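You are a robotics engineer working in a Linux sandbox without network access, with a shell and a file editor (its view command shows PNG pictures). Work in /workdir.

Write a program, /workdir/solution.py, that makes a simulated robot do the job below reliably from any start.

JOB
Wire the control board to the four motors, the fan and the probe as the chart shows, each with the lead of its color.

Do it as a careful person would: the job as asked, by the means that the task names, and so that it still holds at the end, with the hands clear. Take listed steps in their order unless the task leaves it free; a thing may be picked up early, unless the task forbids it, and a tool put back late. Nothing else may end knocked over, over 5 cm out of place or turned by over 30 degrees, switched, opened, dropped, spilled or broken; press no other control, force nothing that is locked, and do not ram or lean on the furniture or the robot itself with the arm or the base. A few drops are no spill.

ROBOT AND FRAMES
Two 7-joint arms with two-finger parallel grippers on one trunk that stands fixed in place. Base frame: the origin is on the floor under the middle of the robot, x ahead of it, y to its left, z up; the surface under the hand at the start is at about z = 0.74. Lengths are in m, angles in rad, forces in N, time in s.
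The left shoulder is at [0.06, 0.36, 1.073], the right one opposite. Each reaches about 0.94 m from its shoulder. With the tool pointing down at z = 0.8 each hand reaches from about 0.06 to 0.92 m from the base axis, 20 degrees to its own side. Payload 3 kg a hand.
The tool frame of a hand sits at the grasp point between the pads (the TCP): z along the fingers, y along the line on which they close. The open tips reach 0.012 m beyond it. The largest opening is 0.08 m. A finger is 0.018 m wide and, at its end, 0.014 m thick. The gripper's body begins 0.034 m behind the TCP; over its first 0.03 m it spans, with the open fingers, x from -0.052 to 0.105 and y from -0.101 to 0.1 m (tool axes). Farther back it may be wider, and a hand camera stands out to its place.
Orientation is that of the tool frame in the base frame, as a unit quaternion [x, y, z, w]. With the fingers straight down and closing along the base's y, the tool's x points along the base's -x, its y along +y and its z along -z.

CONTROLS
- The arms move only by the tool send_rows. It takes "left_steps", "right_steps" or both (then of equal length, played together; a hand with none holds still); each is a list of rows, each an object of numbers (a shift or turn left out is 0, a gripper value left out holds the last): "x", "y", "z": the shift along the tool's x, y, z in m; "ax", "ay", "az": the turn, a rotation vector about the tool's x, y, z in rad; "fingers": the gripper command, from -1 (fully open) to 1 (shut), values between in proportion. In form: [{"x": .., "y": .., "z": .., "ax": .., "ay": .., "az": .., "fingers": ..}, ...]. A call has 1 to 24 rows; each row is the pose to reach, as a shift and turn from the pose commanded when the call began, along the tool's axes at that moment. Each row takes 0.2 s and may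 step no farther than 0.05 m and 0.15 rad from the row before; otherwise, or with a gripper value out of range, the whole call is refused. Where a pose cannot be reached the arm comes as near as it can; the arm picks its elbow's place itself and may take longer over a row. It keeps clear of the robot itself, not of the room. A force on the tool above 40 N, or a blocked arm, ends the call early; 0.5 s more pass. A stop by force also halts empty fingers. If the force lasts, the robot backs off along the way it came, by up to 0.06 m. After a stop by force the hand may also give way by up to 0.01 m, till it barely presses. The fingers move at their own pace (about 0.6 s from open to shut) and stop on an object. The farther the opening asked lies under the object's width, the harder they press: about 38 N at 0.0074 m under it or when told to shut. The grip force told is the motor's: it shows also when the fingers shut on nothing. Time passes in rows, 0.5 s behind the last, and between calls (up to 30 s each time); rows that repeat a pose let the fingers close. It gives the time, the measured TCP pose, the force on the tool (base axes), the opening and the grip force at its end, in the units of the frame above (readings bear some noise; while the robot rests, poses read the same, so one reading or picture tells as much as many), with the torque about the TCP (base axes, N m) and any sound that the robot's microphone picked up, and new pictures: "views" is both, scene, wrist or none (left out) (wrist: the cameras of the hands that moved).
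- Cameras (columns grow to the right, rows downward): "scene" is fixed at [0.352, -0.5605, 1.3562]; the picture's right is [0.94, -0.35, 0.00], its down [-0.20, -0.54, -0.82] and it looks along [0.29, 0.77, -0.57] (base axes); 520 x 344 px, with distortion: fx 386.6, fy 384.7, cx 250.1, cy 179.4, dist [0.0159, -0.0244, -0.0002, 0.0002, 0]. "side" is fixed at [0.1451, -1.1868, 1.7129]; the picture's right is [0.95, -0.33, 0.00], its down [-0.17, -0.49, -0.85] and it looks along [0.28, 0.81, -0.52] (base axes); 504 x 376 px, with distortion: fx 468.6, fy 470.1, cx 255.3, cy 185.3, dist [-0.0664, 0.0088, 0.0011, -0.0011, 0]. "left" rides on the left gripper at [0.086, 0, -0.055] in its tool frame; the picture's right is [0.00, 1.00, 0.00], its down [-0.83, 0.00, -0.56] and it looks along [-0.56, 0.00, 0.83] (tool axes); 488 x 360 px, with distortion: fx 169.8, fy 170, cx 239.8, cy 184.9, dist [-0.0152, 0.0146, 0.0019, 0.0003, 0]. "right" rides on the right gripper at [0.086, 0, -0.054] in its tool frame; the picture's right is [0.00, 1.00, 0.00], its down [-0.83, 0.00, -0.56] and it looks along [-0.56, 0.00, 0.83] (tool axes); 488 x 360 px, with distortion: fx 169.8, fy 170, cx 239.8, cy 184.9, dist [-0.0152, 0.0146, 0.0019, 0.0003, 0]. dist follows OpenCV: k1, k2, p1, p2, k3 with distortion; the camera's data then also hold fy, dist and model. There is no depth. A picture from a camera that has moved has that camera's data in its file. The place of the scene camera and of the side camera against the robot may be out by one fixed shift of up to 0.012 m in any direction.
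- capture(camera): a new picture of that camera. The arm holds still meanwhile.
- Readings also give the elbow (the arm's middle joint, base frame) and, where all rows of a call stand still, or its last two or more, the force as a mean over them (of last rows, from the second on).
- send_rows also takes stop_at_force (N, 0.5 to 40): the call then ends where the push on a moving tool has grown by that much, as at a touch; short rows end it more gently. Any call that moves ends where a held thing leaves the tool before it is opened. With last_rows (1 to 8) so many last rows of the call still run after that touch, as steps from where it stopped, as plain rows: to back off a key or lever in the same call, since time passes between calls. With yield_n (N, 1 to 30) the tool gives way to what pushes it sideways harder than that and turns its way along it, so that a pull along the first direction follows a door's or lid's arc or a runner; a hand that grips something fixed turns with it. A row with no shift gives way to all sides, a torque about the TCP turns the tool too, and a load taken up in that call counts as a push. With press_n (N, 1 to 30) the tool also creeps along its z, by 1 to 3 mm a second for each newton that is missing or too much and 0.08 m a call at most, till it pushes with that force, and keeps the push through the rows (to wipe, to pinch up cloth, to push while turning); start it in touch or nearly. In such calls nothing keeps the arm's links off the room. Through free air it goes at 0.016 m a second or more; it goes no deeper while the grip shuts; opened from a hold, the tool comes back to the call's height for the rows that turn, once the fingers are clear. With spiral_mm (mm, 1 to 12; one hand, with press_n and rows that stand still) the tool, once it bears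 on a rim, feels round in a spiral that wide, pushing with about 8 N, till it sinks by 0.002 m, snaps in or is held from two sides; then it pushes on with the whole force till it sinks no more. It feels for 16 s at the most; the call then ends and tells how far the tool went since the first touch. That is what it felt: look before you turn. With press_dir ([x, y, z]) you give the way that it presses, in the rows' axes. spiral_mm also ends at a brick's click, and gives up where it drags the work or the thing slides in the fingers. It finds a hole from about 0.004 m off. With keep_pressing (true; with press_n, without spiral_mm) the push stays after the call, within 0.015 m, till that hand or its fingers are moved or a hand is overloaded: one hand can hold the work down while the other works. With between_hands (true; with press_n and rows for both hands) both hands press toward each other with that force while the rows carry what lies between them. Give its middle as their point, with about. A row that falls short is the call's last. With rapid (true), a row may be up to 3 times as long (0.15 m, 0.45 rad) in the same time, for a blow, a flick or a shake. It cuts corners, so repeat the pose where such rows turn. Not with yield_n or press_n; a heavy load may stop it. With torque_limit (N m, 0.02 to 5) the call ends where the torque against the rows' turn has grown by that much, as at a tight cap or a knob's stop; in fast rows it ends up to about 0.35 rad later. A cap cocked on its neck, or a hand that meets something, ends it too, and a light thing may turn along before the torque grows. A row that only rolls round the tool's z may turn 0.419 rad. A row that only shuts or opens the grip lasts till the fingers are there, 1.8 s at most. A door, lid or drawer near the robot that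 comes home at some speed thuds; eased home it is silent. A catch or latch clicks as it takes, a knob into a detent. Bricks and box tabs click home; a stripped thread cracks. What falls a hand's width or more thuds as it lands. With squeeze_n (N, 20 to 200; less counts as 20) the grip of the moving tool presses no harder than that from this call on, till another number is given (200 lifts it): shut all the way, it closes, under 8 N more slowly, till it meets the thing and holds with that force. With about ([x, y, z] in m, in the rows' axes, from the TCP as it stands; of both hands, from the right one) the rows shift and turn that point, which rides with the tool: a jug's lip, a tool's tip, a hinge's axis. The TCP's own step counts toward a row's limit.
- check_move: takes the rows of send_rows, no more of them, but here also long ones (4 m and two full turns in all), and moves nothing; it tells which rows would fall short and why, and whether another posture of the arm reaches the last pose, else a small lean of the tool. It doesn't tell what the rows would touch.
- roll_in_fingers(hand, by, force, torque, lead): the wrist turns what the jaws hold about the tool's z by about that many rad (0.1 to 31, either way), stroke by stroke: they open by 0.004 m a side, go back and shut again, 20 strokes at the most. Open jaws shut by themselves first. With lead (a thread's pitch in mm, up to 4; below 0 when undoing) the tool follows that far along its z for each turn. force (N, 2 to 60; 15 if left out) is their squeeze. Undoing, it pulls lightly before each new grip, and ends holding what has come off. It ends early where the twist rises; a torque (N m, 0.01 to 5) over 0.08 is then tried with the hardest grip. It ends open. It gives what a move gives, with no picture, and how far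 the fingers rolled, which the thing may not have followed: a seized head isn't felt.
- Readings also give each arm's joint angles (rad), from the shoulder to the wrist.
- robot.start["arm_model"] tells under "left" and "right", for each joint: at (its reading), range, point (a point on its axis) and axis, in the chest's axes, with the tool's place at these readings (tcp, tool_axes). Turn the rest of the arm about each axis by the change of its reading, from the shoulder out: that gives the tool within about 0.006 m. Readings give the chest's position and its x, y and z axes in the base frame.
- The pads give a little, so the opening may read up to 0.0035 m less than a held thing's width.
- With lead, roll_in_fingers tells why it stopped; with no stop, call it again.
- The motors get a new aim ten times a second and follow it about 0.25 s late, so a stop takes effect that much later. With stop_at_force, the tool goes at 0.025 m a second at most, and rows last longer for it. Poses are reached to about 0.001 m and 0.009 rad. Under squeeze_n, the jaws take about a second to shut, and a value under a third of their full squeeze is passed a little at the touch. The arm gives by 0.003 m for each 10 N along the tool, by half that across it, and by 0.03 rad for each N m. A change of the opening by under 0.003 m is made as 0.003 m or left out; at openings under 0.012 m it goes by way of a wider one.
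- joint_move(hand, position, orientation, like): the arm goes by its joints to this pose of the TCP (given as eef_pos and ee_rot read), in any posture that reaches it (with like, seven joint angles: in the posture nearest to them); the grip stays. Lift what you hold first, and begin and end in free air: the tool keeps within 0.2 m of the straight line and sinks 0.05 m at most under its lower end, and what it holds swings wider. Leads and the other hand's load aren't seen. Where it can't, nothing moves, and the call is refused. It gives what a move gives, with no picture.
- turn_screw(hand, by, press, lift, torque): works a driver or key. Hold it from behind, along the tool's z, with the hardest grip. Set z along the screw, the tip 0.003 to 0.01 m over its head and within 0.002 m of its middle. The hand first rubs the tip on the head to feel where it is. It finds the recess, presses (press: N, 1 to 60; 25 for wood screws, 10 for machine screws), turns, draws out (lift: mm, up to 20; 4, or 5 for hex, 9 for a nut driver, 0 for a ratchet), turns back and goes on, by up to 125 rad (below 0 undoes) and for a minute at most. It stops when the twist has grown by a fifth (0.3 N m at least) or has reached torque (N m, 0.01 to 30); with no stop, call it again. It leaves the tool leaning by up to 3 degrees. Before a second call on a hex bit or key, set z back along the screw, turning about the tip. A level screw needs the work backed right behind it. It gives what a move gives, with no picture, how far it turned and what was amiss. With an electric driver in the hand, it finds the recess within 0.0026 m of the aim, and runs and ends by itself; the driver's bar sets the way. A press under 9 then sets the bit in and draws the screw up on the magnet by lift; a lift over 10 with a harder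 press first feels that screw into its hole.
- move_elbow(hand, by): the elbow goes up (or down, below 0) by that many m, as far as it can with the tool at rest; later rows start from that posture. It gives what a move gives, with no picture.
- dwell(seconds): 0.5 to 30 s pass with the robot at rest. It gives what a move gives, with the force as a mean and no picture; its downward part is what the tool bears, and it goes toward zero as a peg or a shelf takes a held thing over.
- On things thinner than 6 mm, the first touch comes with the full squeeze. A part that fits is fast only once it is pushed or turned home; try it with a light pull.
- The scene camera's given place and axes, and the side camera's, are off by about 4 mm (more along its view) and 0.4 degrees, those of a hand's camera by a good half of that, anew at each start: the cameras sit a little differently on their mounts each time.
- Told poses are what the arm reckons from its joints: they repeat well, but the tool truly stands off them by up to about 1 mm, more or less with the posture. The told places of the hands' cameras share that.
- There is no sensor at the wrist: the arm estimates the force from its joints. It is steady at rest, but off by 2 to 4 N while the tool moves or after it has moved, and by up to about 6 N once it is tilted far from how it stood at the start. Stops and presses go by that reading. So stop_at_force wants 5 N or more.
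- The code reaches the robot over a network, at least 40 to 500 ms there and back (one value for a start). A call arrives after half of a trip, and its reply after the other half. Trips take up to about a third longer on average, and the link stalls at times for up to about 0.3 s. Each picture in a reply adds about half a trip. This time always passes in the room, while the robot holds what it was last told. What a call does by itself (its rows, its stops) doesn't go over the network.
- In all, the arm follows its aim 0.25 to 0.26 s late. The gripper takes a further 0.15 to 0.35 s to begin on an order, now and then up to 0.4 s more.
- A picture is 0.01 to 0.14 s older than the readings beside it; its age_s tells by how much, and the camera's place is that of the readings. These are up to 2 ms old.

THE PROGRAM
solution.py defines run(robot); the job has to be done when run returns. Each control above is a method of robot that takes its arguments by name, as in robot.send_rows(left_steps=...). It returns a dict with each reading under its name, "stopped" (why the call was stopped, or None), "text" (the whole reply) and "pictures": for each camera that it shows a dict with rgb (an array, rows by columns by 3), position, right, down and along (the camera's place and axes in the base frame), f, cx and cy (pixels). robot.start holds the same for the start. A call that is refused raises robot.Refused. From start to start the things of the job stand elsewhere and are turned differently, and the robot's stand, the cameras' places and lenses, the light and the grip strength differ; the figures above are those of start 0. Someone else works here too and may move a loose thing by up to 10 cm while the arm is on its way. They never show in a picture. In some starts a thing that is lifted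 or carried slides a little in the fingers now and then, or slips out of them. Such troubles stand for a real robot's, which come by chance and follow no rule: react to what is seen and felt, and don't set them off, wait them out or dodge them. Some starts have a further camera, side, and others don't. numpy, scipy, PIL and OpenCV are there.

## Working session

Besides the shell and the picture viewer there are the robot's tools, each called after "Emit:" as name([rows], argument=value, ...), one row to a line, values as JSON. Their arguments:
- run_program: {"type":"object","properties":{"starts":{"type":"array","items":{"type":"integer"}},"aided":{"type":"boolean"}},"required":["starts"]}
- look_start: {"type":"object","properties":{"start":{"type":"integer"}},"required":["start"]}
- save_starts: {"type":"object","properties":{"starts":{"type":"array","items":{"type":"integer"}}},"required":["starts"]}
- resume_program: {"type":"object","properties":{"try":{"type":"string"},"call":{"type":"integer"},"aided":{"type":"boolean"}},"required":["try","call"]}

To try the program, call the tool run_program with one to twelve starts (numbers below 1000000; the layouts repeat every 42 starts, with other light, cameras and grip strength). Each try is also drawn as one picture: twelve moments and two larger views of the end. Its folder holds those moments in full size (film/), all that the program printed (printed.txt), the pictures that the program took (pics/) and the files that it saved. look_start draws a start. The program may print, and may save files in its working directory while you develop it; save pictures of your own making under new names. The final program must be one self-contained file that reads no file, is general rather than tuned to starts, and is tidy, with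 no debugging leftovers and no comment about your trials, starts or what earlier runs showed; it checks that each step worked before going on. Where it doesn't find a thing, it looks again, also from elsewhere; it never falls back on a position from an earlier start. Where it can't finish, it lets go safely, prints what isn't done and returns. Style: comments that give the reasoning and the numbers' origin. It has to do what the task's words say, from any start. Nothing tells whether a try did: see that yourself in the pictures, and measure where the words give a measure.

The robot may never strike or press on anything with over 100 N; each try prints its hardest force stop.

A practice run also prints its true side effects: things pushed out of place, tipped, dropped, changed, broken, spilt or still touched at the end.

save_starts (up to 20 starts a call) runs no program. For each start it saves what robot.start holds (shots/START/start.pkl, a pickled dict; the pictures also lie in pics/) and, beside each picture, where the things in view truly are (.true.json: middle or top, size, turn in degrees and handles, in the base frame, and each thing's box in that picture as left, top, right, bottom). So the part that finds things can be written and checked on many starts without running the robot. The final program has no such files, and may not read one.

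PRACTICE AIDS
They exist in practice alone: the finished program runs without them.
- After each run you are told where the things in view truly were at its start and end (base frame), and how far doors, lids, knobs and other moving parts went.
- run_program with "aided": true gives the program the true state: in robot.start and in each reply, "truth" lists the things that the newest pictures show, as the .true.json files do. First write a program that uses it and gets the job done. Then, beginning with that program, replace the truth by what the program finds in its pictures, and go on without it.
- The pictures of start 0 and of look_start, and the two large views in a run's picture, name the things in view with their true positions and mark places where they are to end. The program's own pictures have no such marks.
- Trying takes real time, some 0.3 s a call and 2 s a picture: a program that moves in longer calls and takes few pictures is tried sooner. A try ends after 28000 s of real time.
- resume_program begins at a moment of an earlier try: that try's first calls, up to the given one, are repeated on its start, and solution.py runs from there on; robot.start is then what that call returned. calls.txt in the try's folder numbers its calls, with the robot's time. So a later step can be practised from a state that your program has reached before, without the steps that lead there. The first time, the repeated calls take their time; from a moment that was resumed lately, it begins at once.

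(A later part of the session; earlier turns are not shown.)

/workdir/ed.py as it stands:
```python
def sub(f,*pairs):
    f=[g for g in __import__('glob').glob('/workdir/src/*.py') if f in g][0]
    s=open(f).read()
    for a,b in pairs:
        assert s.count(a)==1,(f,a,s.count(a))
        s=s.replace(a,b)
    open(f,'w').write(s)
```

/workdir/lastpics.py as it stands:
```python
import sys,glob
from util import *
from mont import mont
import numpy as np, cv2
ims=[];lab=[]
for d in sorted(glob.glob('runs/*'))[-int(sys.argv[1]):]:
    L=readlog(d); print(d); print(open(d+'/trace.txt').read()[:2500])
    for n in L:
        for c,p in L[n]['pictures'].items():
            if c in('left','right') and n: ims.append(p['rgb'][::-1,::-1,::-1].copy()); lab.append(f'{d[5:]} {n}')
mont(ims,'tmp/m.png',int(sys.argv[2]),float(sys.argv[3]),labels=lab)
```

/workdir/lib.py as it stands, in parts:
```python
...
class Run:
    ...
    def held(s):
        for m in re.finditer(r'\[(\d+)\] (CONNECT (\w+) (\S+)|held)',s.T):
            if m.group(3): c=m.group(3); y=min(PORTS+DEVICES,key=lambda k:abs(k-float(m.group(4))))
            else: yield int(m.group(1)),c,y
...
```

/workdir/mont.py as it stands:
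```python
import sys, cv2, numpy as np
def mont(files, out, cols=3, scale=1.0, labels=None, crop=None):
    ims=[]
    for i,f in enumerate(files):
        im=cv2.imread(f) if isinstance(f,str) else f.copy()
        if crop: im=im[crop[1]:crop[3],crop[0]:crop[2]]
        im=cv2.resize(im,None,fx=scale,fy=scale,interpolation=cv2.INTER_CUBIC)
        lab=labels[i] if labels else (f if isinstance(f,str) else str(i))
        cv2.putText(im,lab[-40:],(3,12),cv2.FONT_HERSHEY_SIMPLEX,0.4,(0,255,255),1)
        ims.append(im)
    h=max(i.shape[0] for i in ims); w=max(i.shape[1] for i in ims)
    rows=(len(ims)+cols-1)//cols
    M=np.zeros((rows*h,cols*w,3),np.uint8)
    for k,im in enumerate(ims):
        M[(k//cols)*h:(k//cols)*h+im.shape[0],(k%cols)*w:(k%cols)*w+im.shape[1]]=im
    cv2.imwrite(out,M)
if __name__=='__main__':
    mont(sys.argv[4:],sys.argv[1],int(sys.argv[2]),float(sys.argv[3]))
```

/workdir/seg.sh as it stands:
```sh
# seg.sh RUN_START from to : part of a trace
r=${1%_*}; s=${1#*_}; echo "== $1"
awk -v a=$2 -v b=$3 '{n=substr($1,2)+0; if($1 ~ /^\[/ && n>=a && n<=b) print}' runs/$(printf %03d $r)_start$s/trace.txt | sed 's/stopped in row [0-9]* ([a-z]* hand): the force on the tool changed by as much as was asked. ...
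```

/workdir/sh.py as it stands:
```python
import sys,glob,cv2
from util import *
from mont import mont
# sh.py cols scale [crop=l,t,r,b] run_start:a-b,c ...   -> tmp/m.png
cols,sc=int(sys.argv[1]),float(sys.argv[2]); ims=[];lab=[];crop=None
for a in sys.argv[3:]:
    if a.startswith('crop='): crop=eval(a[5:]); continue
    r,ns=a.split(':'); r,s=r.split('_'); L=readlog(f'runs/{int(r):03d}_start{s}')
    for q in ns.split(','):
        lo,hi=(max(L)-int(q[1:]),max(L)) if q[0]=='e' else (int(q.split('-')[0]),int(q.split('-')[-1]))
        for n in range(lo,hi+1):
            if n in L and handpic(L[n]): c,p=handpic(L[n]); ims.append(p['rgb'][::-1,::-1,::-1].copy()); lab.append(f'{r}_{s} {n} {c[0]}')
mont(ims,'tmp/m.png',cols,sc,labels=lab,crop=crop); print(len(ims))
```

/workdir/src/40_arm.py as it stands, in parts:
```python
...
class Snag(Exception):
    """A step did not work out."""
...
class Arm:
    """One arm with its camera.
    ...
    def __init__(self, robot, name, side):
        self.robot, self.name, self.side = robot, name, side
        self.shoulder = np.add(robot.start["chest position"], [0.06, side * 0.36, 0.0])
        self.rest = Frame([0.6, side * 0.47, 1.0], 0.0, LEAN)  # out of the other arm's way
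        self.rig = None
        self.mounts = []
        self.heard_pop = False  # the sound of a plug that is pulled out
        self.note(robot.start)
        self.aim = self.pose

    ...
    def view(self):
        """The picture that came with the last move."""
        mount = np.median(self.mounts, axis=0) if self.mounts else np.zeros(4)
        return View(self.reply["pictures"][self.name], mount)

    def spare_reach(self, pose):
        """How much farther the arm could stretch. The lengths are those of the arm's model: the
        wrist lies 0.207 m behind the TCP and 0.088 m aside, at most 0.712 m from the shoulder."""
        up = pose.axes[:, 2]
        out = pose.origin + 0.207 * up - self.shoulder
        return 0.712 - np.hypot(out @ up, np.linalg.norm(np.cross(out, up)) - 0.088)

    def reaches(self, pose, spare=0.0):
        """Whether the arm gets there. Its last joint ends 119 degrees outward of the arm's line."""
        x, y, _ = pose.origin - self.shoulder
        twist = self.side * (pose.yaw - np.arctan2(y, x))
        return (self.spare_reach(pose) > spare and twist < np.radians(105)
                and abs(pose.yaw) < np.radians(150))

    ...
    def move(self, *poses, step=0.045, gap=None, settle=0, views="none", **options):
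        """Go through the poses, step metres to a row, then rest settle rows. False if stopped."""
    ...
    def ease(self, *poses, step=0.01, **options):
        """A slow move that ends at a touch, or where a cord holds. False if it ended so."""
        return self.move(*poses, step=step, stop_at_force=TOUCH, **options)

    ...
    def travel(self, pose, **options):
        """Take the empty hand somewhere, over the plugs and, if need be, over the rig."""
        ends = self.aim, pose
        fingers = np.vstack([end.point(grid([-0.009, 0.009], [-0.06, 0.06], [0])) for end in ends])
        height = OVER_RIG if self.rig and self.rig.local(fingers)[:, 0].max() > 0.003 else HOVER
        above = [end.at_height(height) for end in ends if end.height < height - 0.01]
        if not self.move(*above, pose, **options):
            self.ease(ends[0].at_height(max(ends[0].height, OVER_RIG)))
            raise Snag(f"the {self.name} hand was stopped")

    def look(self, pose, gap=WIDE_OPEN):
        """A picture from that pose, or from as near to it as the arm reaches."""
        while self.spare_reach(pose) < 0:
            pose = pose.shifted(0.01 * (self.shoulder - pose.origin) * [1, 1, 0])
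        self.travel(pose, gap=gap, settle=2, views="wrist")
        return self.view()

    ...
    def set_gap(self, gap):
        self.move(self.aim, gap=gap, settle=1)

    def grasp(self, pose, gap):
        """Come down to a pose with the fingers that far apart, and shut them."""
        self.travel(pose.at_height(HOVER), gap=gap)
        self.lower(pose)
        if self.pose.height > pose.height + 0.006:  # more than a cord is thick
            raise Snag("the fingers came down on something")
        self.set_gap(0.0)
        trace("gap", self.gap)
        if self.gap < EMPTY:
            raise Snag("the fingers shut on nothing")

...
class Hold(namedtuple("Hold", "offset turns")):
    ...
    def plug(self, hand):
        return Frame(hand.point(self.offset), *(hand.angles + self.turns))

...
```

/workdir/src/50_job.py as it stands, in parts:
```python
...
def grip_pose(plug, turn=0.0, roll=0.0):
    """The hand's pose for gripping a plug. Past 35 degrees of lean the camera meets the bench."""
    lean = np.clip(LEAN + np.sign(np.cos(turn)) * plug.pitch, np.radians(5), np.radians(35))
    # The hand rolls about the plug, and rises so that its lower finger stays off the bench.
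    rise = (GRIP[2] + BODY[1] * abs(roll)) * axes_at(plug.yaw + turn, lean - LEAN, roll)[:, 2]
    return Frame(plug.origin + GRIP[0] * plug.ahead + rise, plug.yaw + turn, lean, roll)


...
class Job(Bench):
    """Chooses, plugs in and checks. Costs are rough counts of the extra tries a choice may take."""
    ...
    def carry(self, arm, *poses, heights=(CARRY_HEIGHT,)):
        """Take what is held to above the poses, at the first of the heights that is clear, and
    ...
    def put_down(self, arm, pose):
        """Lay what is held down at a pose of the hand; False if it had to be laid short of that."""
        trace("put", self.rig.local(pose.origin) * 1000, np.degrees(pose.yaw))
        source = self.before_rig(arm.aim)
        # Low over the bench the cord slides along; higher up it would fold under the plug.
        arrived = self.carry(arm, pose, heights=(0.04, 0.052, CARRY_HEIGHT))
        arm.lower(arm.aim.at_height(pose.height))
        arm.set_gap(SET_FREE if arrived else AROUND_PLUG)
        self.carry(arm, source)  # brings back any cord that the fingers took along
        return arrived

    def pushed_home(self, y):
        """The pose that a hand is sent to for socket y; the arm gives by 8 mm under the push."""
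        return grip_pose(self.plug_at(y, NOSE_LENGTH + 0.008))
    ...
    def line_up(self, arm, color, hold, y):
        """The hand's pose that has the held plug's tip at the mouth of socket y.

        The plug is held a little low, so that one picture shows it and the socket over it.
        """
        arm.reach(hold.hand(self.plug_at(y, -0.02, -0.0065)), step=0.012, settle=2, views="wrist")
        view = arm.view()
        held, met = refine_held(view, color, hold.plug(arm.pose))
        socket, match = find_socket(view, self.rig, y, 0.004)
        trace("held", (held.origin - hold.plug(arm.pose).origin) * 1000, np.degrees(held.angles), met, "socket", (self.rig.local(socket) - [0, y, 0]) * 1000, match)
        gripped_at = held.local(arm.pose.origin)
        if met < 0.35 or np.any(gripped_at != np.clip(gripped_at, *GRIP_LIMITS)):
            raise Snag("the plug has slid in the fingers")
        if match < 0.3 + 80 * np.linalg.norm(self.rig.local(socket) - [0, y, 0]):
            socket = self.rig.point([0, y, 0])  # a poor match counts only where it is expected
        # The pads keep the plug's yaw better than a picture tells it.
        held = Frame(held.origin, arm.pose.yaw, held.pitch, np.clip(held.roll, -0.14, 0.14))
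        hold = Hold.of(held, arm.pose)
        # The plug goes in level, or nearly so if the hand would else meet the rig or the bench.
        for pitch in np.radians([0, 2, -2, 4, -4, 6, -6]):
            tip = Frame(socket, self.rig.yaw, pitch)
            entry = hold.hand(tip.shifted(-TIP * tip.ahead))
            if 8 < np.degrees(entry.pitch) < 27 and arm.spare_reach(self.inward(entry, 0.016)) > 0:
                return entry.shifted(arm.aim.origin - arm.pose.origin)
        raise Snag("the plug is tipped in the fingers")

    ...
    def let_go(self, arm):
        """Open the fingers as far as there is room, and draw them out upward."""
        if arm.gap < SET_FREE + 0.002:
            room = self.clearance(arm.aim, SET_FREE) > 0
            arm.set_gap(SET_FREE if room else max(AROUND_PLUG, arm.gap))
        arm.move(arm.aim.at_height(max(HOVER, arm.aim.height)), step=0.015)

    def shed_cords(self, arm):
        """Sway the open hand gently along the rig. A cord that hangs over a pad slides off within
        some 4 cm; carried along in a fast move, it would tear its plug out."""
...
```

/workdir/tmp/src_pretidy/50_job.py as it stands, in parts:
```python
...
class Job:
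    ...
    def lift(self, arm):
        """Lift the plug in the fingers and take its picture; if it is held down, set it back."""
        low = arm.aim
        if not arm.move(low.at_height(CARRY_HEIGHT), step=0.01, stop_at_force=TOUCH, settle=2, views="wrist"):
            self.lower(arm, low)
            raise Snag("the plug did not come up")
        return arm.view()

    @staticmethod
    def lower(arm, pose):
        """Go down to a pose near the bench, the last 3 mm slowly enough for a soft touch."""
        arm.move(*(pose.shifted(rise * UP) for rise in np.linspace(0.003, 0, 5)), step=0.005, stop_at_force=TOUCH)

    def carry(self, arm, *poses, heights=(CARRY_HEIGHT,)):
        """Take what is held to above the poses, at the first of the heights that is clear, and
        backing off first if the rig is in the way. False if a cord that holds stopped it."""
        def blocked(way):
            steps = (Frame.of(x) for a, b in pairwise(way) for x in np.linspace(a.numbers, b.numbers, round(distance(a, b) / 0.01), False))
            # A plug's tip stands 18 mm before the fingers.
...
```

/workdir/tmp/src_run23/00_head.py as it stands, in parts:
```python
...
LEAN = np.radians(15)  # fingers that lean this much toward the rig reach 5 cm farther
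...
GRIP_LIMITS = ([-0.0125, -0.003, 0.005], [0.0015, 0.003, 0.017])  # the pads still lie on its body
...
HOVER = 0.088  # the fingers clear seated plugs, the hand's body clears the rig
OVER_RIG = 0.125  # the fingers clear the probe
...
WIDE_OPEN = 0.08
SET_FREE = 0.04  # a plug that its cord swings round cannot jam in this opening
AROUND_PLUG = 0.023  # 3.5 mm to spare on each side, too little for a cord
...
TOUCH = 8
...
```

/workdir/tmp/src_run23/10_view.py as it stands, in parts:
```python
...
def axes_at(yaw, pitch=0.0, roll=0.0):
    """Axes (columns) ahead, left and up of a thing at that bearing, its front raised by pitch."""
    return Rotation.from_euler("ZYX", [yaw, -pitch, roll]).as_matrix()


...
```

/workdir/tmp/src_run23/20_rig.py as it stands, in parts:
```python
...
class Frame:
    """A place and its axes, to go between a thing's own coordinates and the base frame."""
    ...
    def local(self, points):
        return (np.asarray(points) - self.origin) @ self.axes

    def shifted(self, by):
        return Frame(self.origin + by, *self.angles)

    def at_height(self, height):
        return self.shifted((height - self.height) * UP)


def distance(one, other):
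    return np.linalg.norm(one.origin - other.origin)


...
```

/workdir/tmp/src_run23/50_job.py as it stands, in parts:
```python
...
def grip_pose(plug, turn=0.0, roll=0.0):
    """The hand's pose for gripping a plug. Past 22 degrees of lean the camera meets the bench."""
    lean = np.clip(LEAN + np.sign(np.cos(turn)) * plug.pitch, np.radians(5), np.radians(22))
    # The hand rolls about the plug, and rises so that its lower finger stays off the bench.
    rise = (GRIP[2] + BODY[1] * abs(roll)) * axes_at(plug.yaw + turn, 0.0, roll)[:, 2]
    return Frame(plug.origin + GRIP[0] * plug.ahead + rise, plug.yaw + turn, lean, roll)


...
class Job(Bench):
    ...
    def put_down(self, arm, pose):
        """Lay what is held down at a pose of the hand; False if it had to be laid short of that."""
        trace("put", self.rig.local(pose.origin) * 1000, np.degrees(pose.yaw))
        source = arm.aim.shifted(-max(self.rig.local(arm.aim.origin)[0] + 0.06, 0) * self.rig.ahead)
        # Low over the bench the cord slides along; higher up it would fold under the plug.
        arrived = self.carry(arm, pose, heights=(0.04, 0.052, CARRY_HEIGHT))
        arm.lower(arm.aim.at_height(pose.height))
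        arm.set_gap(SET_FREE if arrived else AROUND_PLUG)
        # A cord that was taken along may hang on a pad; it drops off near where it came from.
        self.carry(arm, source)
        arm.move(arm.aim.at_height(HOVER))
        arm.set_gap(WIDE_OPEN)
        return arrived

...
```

```bash
cd /workdir && bash seg.sh 42_2538 0 300 | grep -v "CHECK\|scan\|STOP\|push 16"
```

```text
== 42_2538
[7] CONNECT orange -0.054 left
[10] lying orange [-78.7 -90.  -20.4] [ 16.8 -10.9  -3.1] 0.56
[10] grip True 0.62 [-14.3   5.    0. ]
[13] gap 0.0154
[16] held [-0.5 -0.1  0.7] [-0.3 -2.5  0.8] 0.97 socket [-0.   0.   0.2] 0.75
[19] push 30 True [10.3 -0.4 -0.2]
[22]      left [  -6.3 -232.6  -14.2] [0.4, -7.3, -2.0] 0.0799 ['stopped in row 5 (left hand): the force on the tool passed its limit at 63 N (the readings are from after the stop); the commanded pose is now the measured one']
[23] Trying again: the left hand was stopped.
[25]      left [  -1.8 -248.    15.1] [0.3, -9.2, -2.4] 0.0799 ['stopped in row 5 (left hand): the force on the tool passed its limit at 61 N (the readings are from after the stop); the commanded pose is now the measured one']
[26]      left [ 0.1  4.  -0.9] [1.3, 0.1, -0.9] 0.0794 []
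[26] Trying again: the left hand was stopped.
[28]      left [ 0.1  0.1 -1.8] [1.5, 0.0, 0.4] 0.0797 ['heard: pop']
[34]      left [ -2.3  85.9 -14.7] [-0.1, 1.5, -0.6] 0.071 ['stopped in row 5 (left hand): the force on the tool passed its limit at 59 N (the readings are from after the stop); the commanded pose is now the measured one']
[35]      left [ 0.2  4.6 -1.1] [1.6, 0.1, 0.5] 0.0716 []
[35] Trying again: the left hand was stopped.
[42] PRESS -0.09 0.0067
[45] gap 0.0154
[46] push 30 False [11.1 -0.1 -1.6]
[49]      left [  0.1  44.9 -15.8] [-0.6, 8.5, -0.5] 0.0648 ['stopped in row 5 (left hand): the force on the tool passed its limit at 52 N (the readings are from after the stop); the commanded pose is now the measured one']
[50] Trying again: the left hand was stopped.
[57] PRESS -0.09 0.0062
[59] Trying again: the fingers came down on something.
[67] PRESS -0.09 0.0056
[69] Trying again: the fingers came down on something.
[77] PRESS -0.09 0.0046
[79] Trying again: the fingers came down on something.
[91] PRESS -0.32 0.0045
[94] gap 0.0
[94] Trying again: the fingers shut on nothing.
[99] CONNECT white -0.32 left
[102] lying white [-87.9  61.9 -19.1] [160.4 -13.1  -0.9] 0.61
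[102] grip True 3.76 [-180.    28.1    0. ]
[105] gap 0.0151
[105] put [-120.7 -180.7  -12. ] -145.58
[116] SHED
[117] CONNECT white -0.32 left
[120] lying white [-113.4  -19.3  -20.6] [163.    1.   12.3] 0.9
[120] grip True 1.88 [-180.   14.    0.]
[123] gap 0.0151
[123] put [-202.9 -182.4  -12. ] -145.65
[135] SHED
[137] tuck left 0.38 [ 26.4  23.7  -4.2 224.4 -11.   40.8  32.1] [-0.2 -0.   0.   0.7 -0.8 -2.9]
[139] CONNECT white -0.32 right
[142] lying white [-207.9 -204.7  -22.8] [145.5   0.9  -2.9] 0.93
[142] grip False 1.44 [-8.9  7.5  0. ]
[145] gap 0.0
[152] SHED
[152] Trying again: the fingers shut on nothing.
[154] CONNECT white -0.32 right
[157] lying white [-229.1 -226.4  -22.8] [171.9   1.7  -1.1] 0.66
[157] grip False 1.75 [-191.2    7.5    0. ]
[160] gap 0.0027
[160] put [-244.2 -212.2  -12. ] 134.74
[172] SHED
[174] CONNECT white -0.32 left
[177] lying white [-249.2 -227.6  -21.1] [-92.8  -1.4  19.4] 0.58
[177] grip True 0.0 [ 0.  13.6  0. ]
[180] gap 0.0151
[180] put [-223. -238.  -12.] -34.38
[191] SHED
[193] CONNECT white -0.32 right
[196] lying white [-221.4 -245.3  -20.2] [-71.6   0.   21.8] 0.84
[196] grip True 0.25 [14.3 15.   0. ]
[199] gap 0.0154
[202] held [-1.7  0.1 -1.5] [ 0.1 -0.1  3. ] 0.91 socket [-0.   0.6  0.2] 0.89
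[217] PRESS -0.24 0.0075
[220] gap 0.0154
[221] push 30 False [ 8.6  0.8 -0.4]
[224] PRESS -0.17 0.0078
[227] gap 0.0154
[228] push 30 False [ 9.1 -0.1 -0.6]
[233] RESULT 12 7 1375.5
[233] Not done: the white lead is not home in -0.09.
```

```bash
cd /workdir && python sh.py 4 0.75 42_2538:8-56
```

```text
26
```

View /workdir/tmp/m.png

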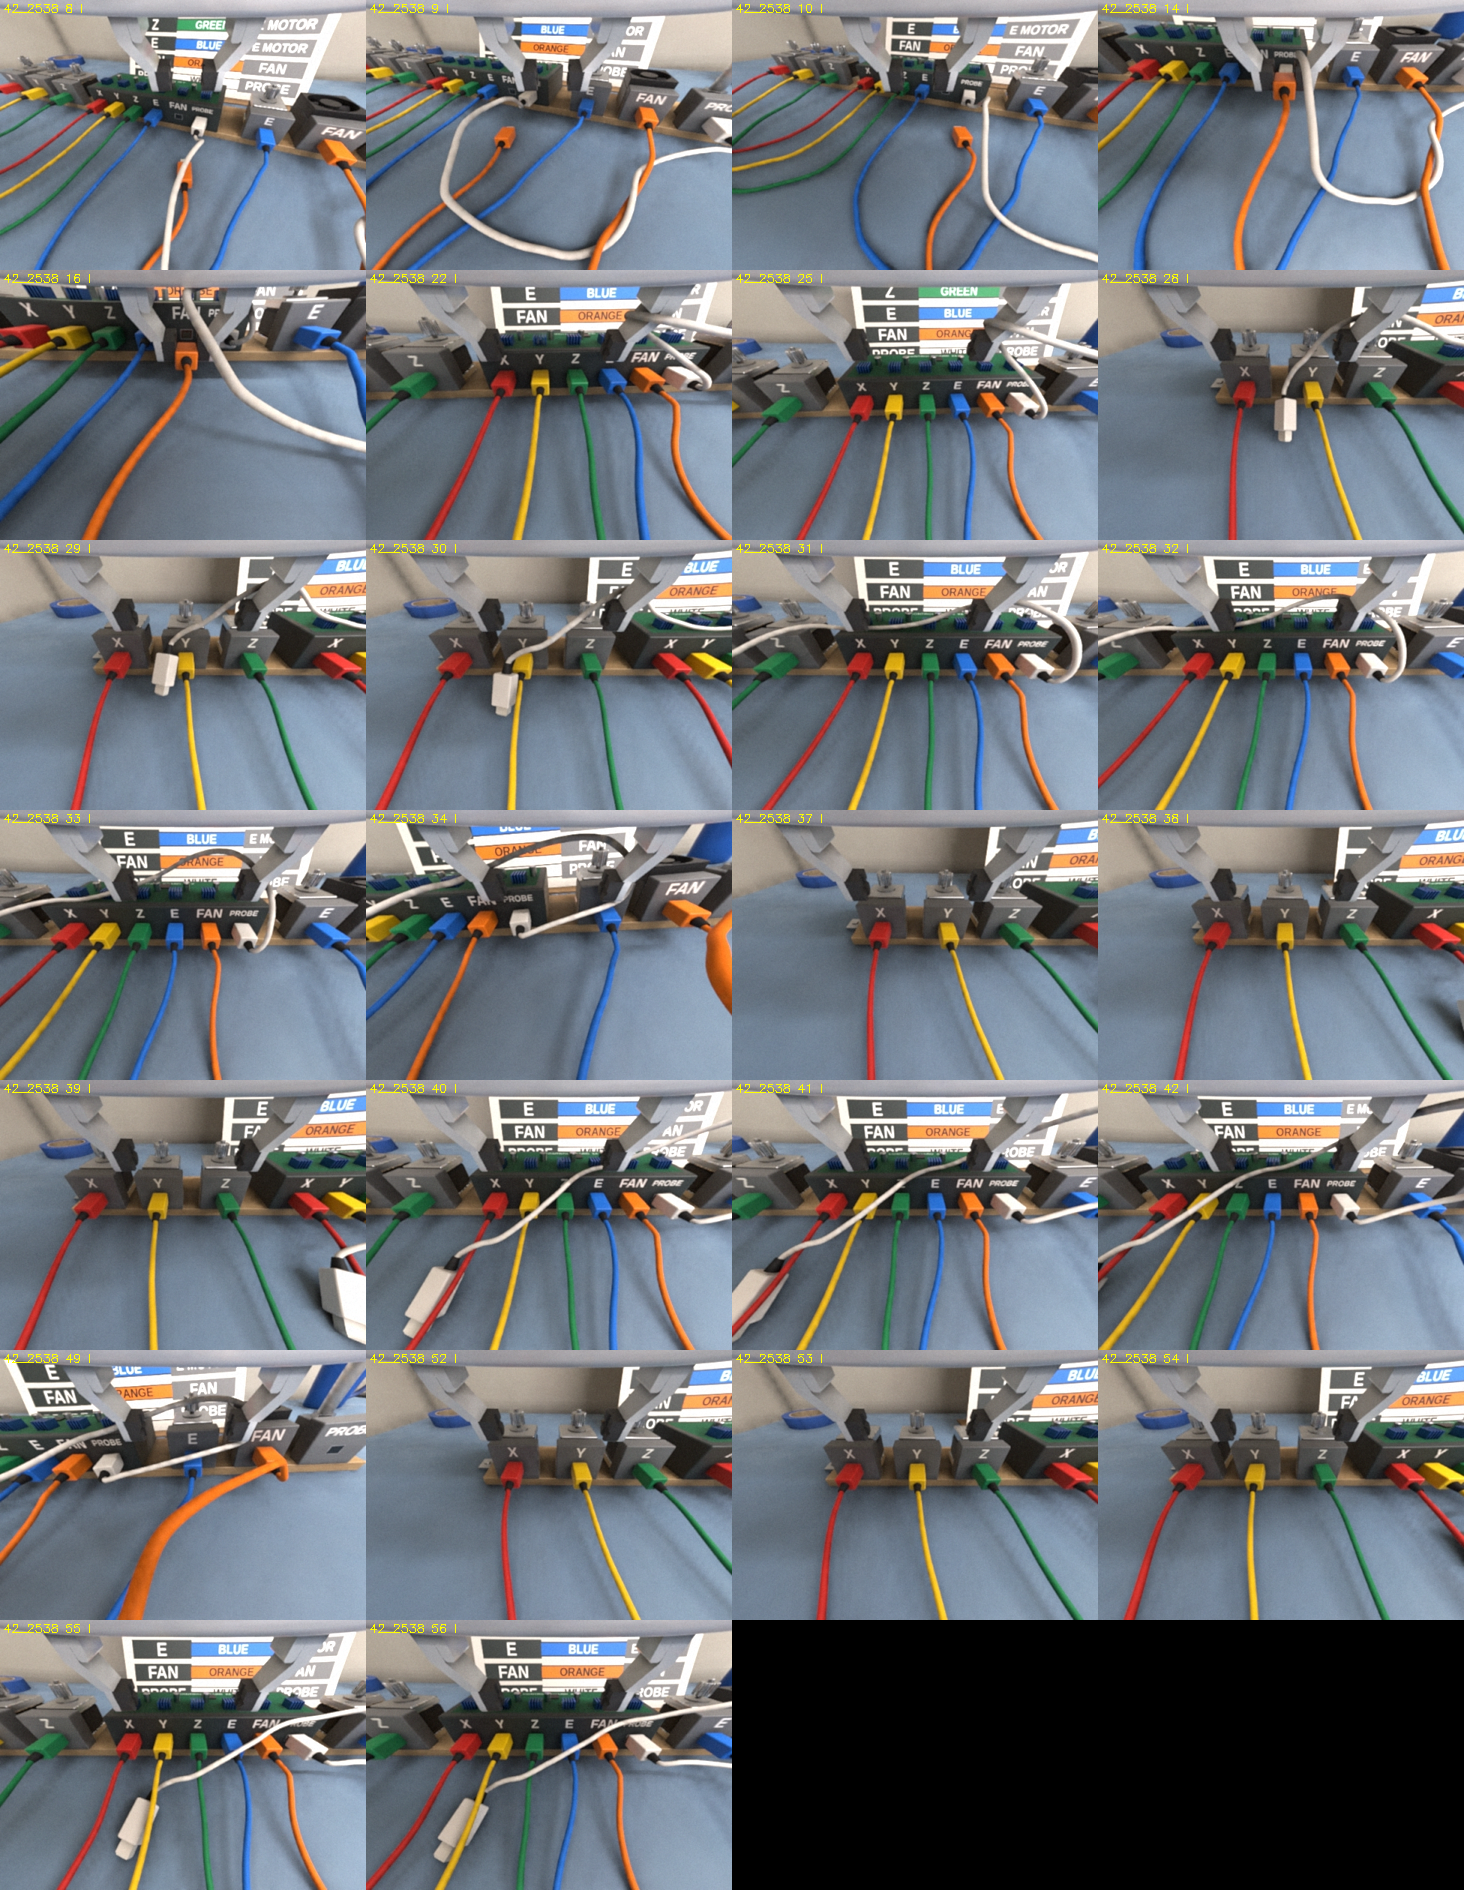

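```bash
cd /workdir && cp tmp/src_run23/50_job.py src/50_job.py && python - <<'E'
from ed import sub
sub('job',
('Past 22 degrees of lean','Past 35 degrees of lean'),
('np.radians(5), np.radians(22))','np.radians(5), np.radians(35))'),
('axes_at(plug.yaw + turn, 0.0, roll)[:, 2]','axes_at(plug.yaw + turn, lean - LEAN, roll)[:, 2]'),
('''        source = arm.aim.shifted(-max(self.rig.local(arm.aim.origin)[0] + 0.06, 0) * self.rig.ahead)
''',''),
('''        arm.set_gap(SET_FREE if arrived else AROUND_PLUG)
        # A cord that was taken along may hang on a pad; it drops off near where it came from.
        self.carry(arm, source)
        arm.move(arm.aim.at_height(HOVER))
        arm.set_gap(WIDE_OPEN)
''',''),
('''        """Open the fingers as far as there is room, and draw them out upward."""
''','''        """Open the fingers as far as there is room, draw them out upward and free them of cords."""
'''),
('''        arm.move(arm.aim.at_height(max(HOVER, arm.aim.height)), step=0.015)
''','''        arm.move(arm.aim.at_height(max(HOVER, arm.aim.height)), step=0.015)
        if arm.gripped_at:
            arm.shed_cords()
'''),
('''        gripped_at = held.local(arm.pose.origin)
        if met < 0.35 or np.any(gripped_at != np.clip(gripped_at, *GRIP_LIMITS)):
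''','''        grip_point = held.local(arm.pose.origin)
        if met < 0.35 or np.any(grip_point != np.clip(grip_point, *GRIP_LIMITS)):
'''))
sub('arm',
('''        self.heard_pop = False  # the sound of a plug that is pulled out
''','''        self.heard_pop = False  # the sound of a plug that is pulled out
        self.gripped_at = None  # where the fingers went down among the cords, till they are free
'''),
('''        """Take the empty hand somewhere, over the plugs and, if need be, over the rig."""
''','''        """Take the empty hand as near to a pose as it reaches, over the plugs and the rig."""
        while self.spare_reach(pose) < 0:
            pose = pose.shifted(0.01 * (self.shoulder - pose.origin) * [1, 1, 0])
'''),
('''        """A picture from that pose, or from as near to it as the arm reaches."""
        while self.spare_reach(pose) < 0:
            pose = pose.shifted(0.01 * (self.shoulder - pose.origin) * [1, 1, 0])
''','''        """A picture from that pose, once the hand has come to rest there."""
'''),
('''        self.travel(pose.at_height(HOVER), gap=gap)
''','''        self.travel(pose.at_height(HOVER), gap=gap)
        self.gripped_at = pose
'''),
('''            raise Snag("the plug did not come up")
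        return self.view()
''','''            raise Snag("the plug did not come up")
        return self.view()

    def shed_cords(self):
        """Go back over the last grip, and sway gently along the rig there. A cord that hangs over a
        pad slides off within some 4 cm; taken along in a fast move, it would tear its plug out."""
        middle, self.gripped_at = self.gripped_at.at_height(HOVER), None
        back = min(-0.06 - self.rig.local(middle.origin)[0], 0)  # room for the open fingers
        ends = (middle.shifted(self.rig.axes @ [back, aside, 0]) for aside in (-0.06, 0.06))
        for end in sorted(ends, key=lambda end: distance(end, self.aim)):
            with suppress(Snag):  # a cord that holds on one side comes off on the other
                self.travel(end, gap=WIDE_OPEN, step=0.01, stop_at_force=TOUCH)
'''))
E
cat > hack.py <<'E'
def _run(robot):
    job = Job(robot)
    arm = min(job.arms, key=lambda a: a.pose.height)
    job.rig = arm.rig = Frame([0.813, 0.18 if arm.name == "right" else 0.23, 0.77], 0.0); job.probe = -0.315
    arm.gripped_at = Frame([0.7171, -0.1143, 0.7533], -0.47, LEAN / 2) if arm.name == "right" else Frame([0.725, 0.139, 0.762], 0.05, 0.087)
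    robot.capture(camera=arm.name)
    t = Arm.travel
    def travel(self, *a, **k):
        robot.capture(camera=arm.name); t(self, *a, **k)
    Arm.travel = travel
    job.let_go(arm)
    robot.capture(camera=arm.name)
E
python build.py hack; tail -235 runs/042_start2538/calls.txt | sed -n '1,4p;20,24p'
```

```text
1563 lines
312 814.1 s send_rows
313 815.1 s send_rows
314 818.0 s send_rows
315 819.5 s send_rows
331 854.7 s send_rows
332 857.8 s send_rows
333 859.9 s send_rows
334 861.5 s send_rows
335 864.0 s send_rows
```

Emit:
resume_program(try="023_start31538", call=204)

```text
start 31538: the program ran to its end; ended at 504 s after 8 calls; force stops 0; side effects: none; picture: runs/043_start31538/film.png
truly, at the start (base frame, m): red lead middle [0.631, 0.398, 0.743]; red plug middle [0.755, 0.359, 0.747], turned -94.0 degrees; red plug middle [0.759, 0.419, 0.747], turned -94.0 degrees; yellow lead middle [0.631, 0.656, 0.743]; yellow plug middle [0.712, 0.555, 0.747], turned -128.0 degrees; yellow plug middle [0.749, 0.602, 0.747], turned -128.0 degrees; green lead middle [0.562, 0.139, 0.744]; green plug middle [0.69, 0.104, 0.747], turned -91.0 degrees; green plug middle [0.686, 0.174, 0.747], turned -89.0 degrees; blue lead middle [0.626, 0.163, 0.743]; blue plug middle [0.753, 0.187, 0.747], turned -92.0 degrees; blue plug middle [0.751, 0.127, 0.747], turned -92.0 degrees; orange lead middle [0.638, -0.202, 0.743]; orange plug middle [0.727, -0.108, 0.747], turned -56.0 degrees; orange plug middle [0.76, -0.158, 0.747], turned -56.0 degrees; white lead middle [0.625, -0.041, 0.743]
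truly, at the end (base frame, m): red lead middle [0.681, 0.384, 0.752]; red plug middle [0.799, 0.27, 0.77], turned -90.0 degrees; red plug middle [0.799, 0.495, 0.77], turned -90.0 degrees; yellow lead middle [0.631, 0.656, 0.743]; yellow plug middle [0.712, 0.555, 0.747], turned -128.0 degrees; yellow plug middle [0.749, 0.602, 0.747], turned -128.0 degrees; green lead middle [0.675, 0.276, 0.75]; green plug middle [0.799, 0.198, 0.769], turned -91.0 degrees; green plug middle [0.799, 0.355, 0.77], turned -90.0 degrees; blue lead middle [0.675, 0.084, 0.752]; blue plug middle [0.799, 0.162, 0.77], turned -90.0 degrees; blue plug middle [0.799, 0.005, 0.77], turned -90.0 degrees; orange lead middle [0.691, -0.015, 0.75]; orange plug middle [0.799, 0.126, 0.77], turned -90.0 degrees; orange plug middle [0.751, -0.219, 0.747], turned -168.0 degrees; white lead middle [0.684, -0.037, 0.759]
```

Emit:
resume_program(try="024_start2538", call=323)

```text
start 2538: the program ran to its end; ended at 852 s after 8 calls; force stops 0; side effects: none; picture: runs/044_start2538/film.png
truly, at the start (base frame, m): red lead middle [0.62, 0.397, 0.743]; red plug middle [0.749, 0.392, 0.747], turned -79.0 degrees; red plug middle [0.738, 0.451, 0.747], turned -79.0 degrees; yellow lead middle [0.621, 0.629, 0.743]; yellow plug middle [0.739, 0.575, 0.747], turned -101.0 degrees; yellow plug middle [0.751, 0.633, 0.747], turned -101.0 degrees; green lead middle [0.63, 0.276, 0.743]; green plug middle [0.759, 0.292, 0.747], turned -69.0 degrees; green plug middle [0.738, 0.348, 0.747], turned -69.0 degrees; blue lead middle [0.58, 0.109, 0.743]; blue plug middle [0.674, 0.198, 0.747], turned -60.0 degrees; blue plug middle [0.704, 0.146, 0.747], turned -60.0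 degrees; orange lead middle [0.608, -0.029, 0.744]; orange plug middle [0.728, -0.076, 0.747], turned -123.0 degrees; orange plug middle [0.695, -0.126, 0.747], turned -123.0 degrees; white lead middle [0.551, -0.023, 0.744]
truly, at the end (base frame, m): red lead middle [0.681, 0.428, 0.752]; red plug middle [0.799, 0.32, 0.77], turned -90.0 degrees; red plug middle [0.799, 0.545, 0.77], turned -90.0 degrees; yellow lead middle [0.677, 0.376, 0.755]; yellow plug middle [0.799, 0.284, 0.77], turned -90.0 degrees; yellow plug middle [0.799, 0.475, 0.77], turned -90.0 degrees; green lead middle [0.675, 0.33, 0.752]; green plug middle [0.799, 0.248, 0.77], turned -90.0 degrees; green plug middle [0.799, 0.405, 0.77], turned -90.0 degrees; blue lead middle [0.678, 0.158, 0.755]; blue plug middle [0.799, 0.212, 0.77], turned -90.0 degrees; blue plug middle [0.799, 0.056, 0.77], turned -92.0 degrees; orange lead middle [0.645, 0.081, 0.75]; orange plug middle [0.716, 0.184, 0.749], turned -58.0 degrees; orange plug middle [0.799, -0.015, 0.77], turned -91.0 degrees; white lead middle [0.704, 0.059, 0.77]
```

Emit:
resume_program(try="042_start2538", call=332)

```text
start 2538: the program ran to its end; ended at 872 s after 10 calls; force stops 1, the hardest at 48 N; side effects: bt blue lead a is still touched; bt white lead a is still touched; bt white lead is still touched; picture: runs/045_start2538/film.png
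truly, at the start (base frame, m): red lead middle [0.62, 0.397, 0.743]; red plug middle [0.749, 0.392, 0.747], turned -79.0 degrees; red plug middle [0.738, 0.451, 0.747], turned -79.0 degrees; yellow lead middle [0.621, 0.629, 0.743]; yellow plug middle [0.739, 0.575, 0.747], turned -101.0 degrees; yellow plug middle [0.751, 0.633, 0.747], turned -101.0 degrees; green lead middle [0.63, 0.276, 0.743]; green plug middle [0.759, 0.292, 0.747], turned -69.0 degrees; green plug middle [0.738, 0.348, 0.747], turned -69.0 degrees; blue lead middle [0.58, 0.109, 0.743]; blue plug middle [0.674, 0.198, 0.747], turned -60.0 degrees; blue plug middle [0.704, 0.146, 0.747], turned -60.0 degrees; orange lead middle [0.608, -0.029, 0.744]; orange plug middle [0.728, -0.076, 0.747], turned -123.0 degrees; orange plug middle [0.695, -0.126, 0.747], turned -123.0 degrees; white lead middle [0.551, -0.023, 0.744]
truly, at the end (base frame, m): red lead middle [0.681, 0.428, 0.752]; red plug middle [0.799, 0.32, 0.77], turned -90.0 degrees; red plug middle [0.799, 0.545, 0.77], turned -90.0 degrees; yellow lead middle [0.677, 0.376, 0.755]; yellow plug middle [0.799, 0.284, 0.77], turned -90.0 degrees; yellow plug middle [0.799, 0.475, 0.77], turned -90.0 degrees; green lead middle [0.675, 0.33, 0.752]; green plug middle [0.799, 0.248, 0.77], turned -90.0 degrees; green plug middle [0.799, 0.405, 0.77], turned -90.0 degrees; blue lead middle [0.679, 0.164, 0.753]; blue plug middle [0.798, 0.214, 0.77], turned -96.0 degrees; blue plug middle [0.799, 0.056, 0.77], turned -92.0 degrees; orange lead middle [0.69, 0.11, 0.753]; orange plug middle [0.799, 0.176, 0.77], turned -90.0 degrees; orange plug middle [0.799, -0.015, 0.77], turned -90.0 degrees; white lead middle [0.739, 0.072,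 0.776]
```

```bash
cd /workdir && python lastpics.py 3 4 0.75
```

```text
runs/043_start31538

runs/044_start2538

runs/045_start2538
[3]      left [ -2.4  -0.3 -44.5] [-0.5, -0.2, 1.2] 0.0332 ['stopped in row 4 (left hand): the force on the tool passed its limit at 48 N (the readings are from after the stop); the commanded pose is now the measured one']
[5]      left [ 63.8 -23.1 -44.6] [0.5, 0.0, -0.5] 0.0346 ["stopped in row 2 (left hand): the force on the tool changed by as much as was asked; the commanded pose now lies on the row's line, as far along as the tool got"]
[6]      left [ -0.3   0.4 -81.7] [0.8, -1.2, -0.1] 0.0354 ["stopped in row 2 (left hand): the force on the tool changed by as much as was asked; the commanded pose now lies on the row's line, as far along as the tool got"]
[8]      left [ 63.4  97.3 -44.8] [0.8, 0.4, -0.3] 0.0351 ["stopped in row 2 (left hand): the force on the tool changed by as much as was asked; the commanded pose now lies on the row's line, as far along as the tool got"]
[9]      left [ -0.2   0.1 -82.2] [-0.2, -0.4, -0.4] 0.0351 ["stopped in row 2 (left hand): the force on the tool changed by as much as was asked; the commanded pose now lies on the row's line, as far along as the tool got"]
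```

View /workdir/tmp/m.png

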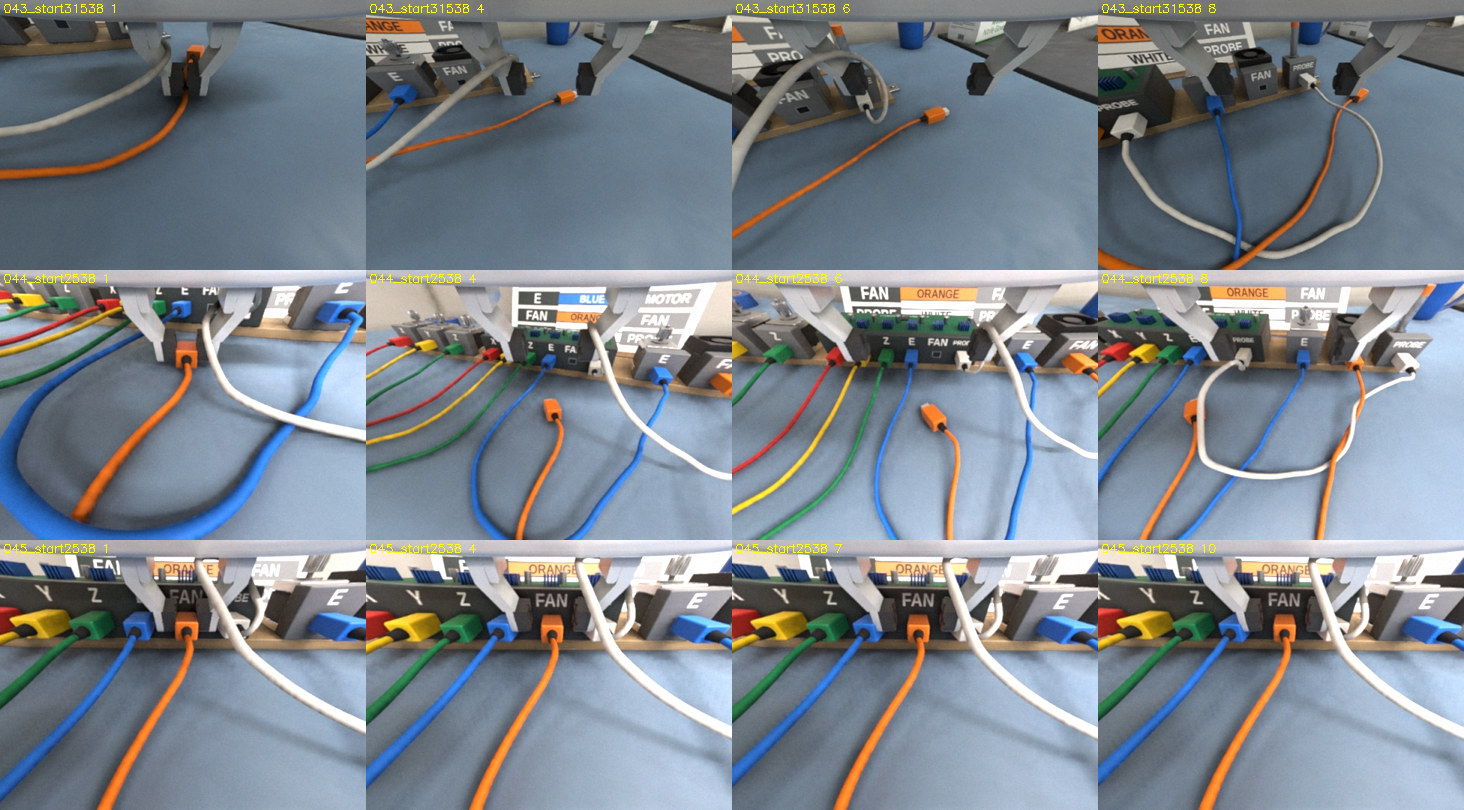

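```bash
cd /workdir && sed -i 's/job.probe = -0.315/job.probe = -0.315; job.seated = set(PORTS + DEVICES)/' hack.py && python build.py hack
```

```text
1563 lines
```

Emit:
resume_program(try="042_start2538", call=332)

```text
start 2538: the program ran to its end; ended at 872 s after 8 calls; force stops 0; side effects: bt white lead is still touched; picture: runs/046_start2538/film.png
truly, at the start (base frame, m): red lead middle [0.62, 0.397, 0.743]; red plug middle [0.749, 0.392, 0.747], turned -79.0 degrees; red plug middle [0.738, 0.451, 0.747], turned -79.0 degrees; yellow lead middle [0.621, 0.629, 0.743]; yellow plug middle [0.739, 0.575, 0.747], turned -101.0 degrees; yellow plug middle [0.751, 0.633, 0.747], turned -101.0 degrees; green lead middle [0.63, 0.276, 0.743]; green plug middle [0.759, 0.292, 0.747], turned -69.0 degrees; green plug middle [0.738, 0.348, 0.747], turned -69.0 degrees; blue lead middle [0.58, 0.109, 0.743]; blue plug middle [0.674, 0.198, 0.747], turned -60.0 degrees; blue plug middle [0.704, 0.146, 0.747], turned -60.0 degrees; orange lead middle [0.608, -0.029, 0.744]; orange plug middle [0.728, -0.076, 0.747], turned -123.0 degrees; orange plug middle [0.695, -0.126, 0.747], turned -123.0 degrees; white lead middle [0.551, -0.023, 0.744]
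truly, at the end (base frame, m): red lead middle [0.681, 0.428, 0.752]; red plug middle [0.799, 0.32, 0.77], turned -90.0 degrees; red plug middle [0.799, 0.545, 0.77], turned -90.0 degrees; yellow lead middle [0.677, 0.376, 0.755]; yellow plug middle [0.799, 0.284, 0.77], turned -90.0 degrees; yellow plug middle [0.799, 0.475, 0.77], turned -90.0 degrees; green lead middle [0.675, 0.33, 0.752]; green plug middle [0.799, 0.248, 0.77], turned -90.0 degrees; green plug middle [0.799, 0.405, 0.77], turned -90.0 degrees; blue lead middle [0.679, 0.161, 0.753]; blue plug middle [0.799, 0.212, 0.77], turned -90.0 degrees; blue plug middle [0.799, 0.056, 0.77], turned -91.0 degrees; orange lead middle [0.691, 0.112, 0.751]; orange plug middle [0.799, 0.176, 0.77], turned -90.0 degrees; orange plug middle [0.799, -0.015, 0.77], turned -90.0 degrees; white lead middle [0.725, 0.061, 0.78]
```

```bash
cd /workdir && python lastpics.py 1 4 0.75
```

```text
runs/046_start2538
```

View /workdir/tmp/m.png

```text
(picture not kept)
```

```bash
cd /workdir; python sh.py 2 2.5 crop=100,0,400,200 46_2538:6,8
```

```text
2
```

View /workdir/tmp/m.png

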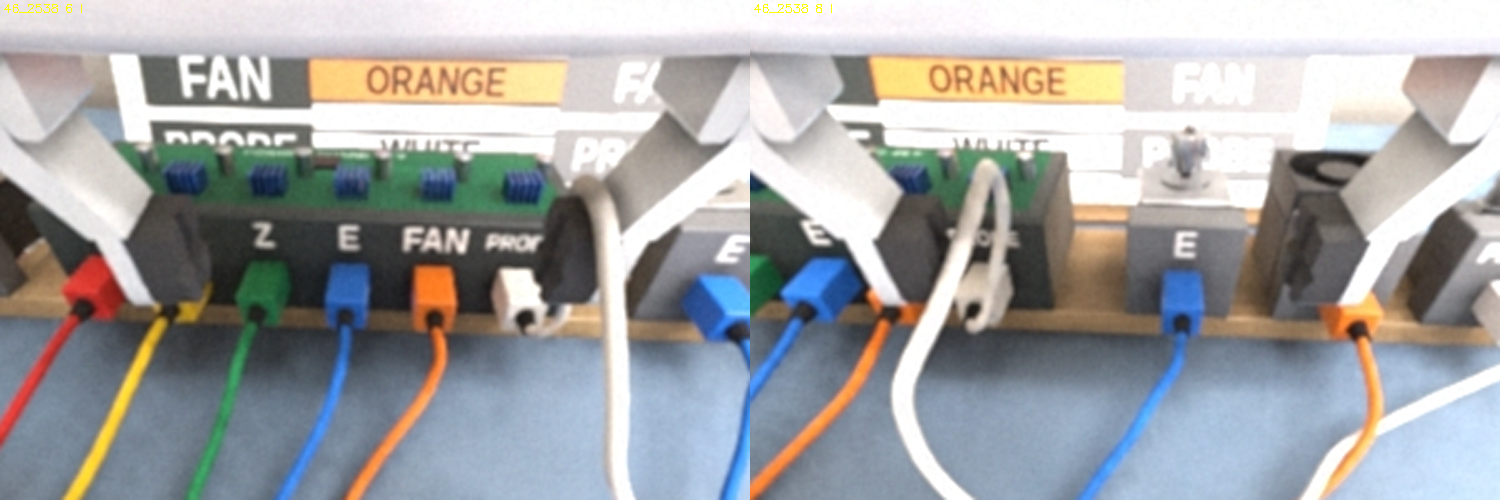

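```bash
cd /workdir && python - <<'E'
from ed import sub
sub('arm',
('''                self.travel(end, gap=WIDE_OPEN, step=0.01, stop_at_force=TOUCH)
''','''                self.travel(end, gap=WIDE_OPEN, step=0.01, stop_at_force=TOUCH)
        self.ease(self.aim.at_height(OVER_RIG))  # it may stay standing in an arch
'''))
import glob,re,collections
D=collections.defaultdict(list)
for d in sorted(glob.glob('runs/0[12]*')):
    r=int(d[5:8])
    if 18<=r<=24: s=int(d.split('start')[1]); D[s%42].append(len(open(d+'/calls.txt').readlines()))
print(sorted(D.items(),key=lambda kv:-max(kv[1])))
E
python build.py
```

```text
[(38, [394, 546, 275]), (18, [283, 306, 415]), (41, [350, 339]), (36, [311, 319]), (3, [316]), (13, [294]), (31, [276, 293, 244]), (23, [287, 255, 240, 217]), (8, [278]), (6, [278]), (39, [277]), (9, [276]), (2, [256]), (34, [256]), (10, [254]), (0, [252]), (35, [248]), (15, [245, 246]), (40, [246]), (7, [240, 243]), (1, [221, 238]), (27, [237]), (5, [235]), (12, [223, 233]), (17, [216, 232]), (37, [228, 231]), (32, [230]), (24, [227, 229]), (19, [220]), (22, [214]), (20, [214]), (28, [214]), (4, [211]), (14, [202, 210])]
1552 lines
```

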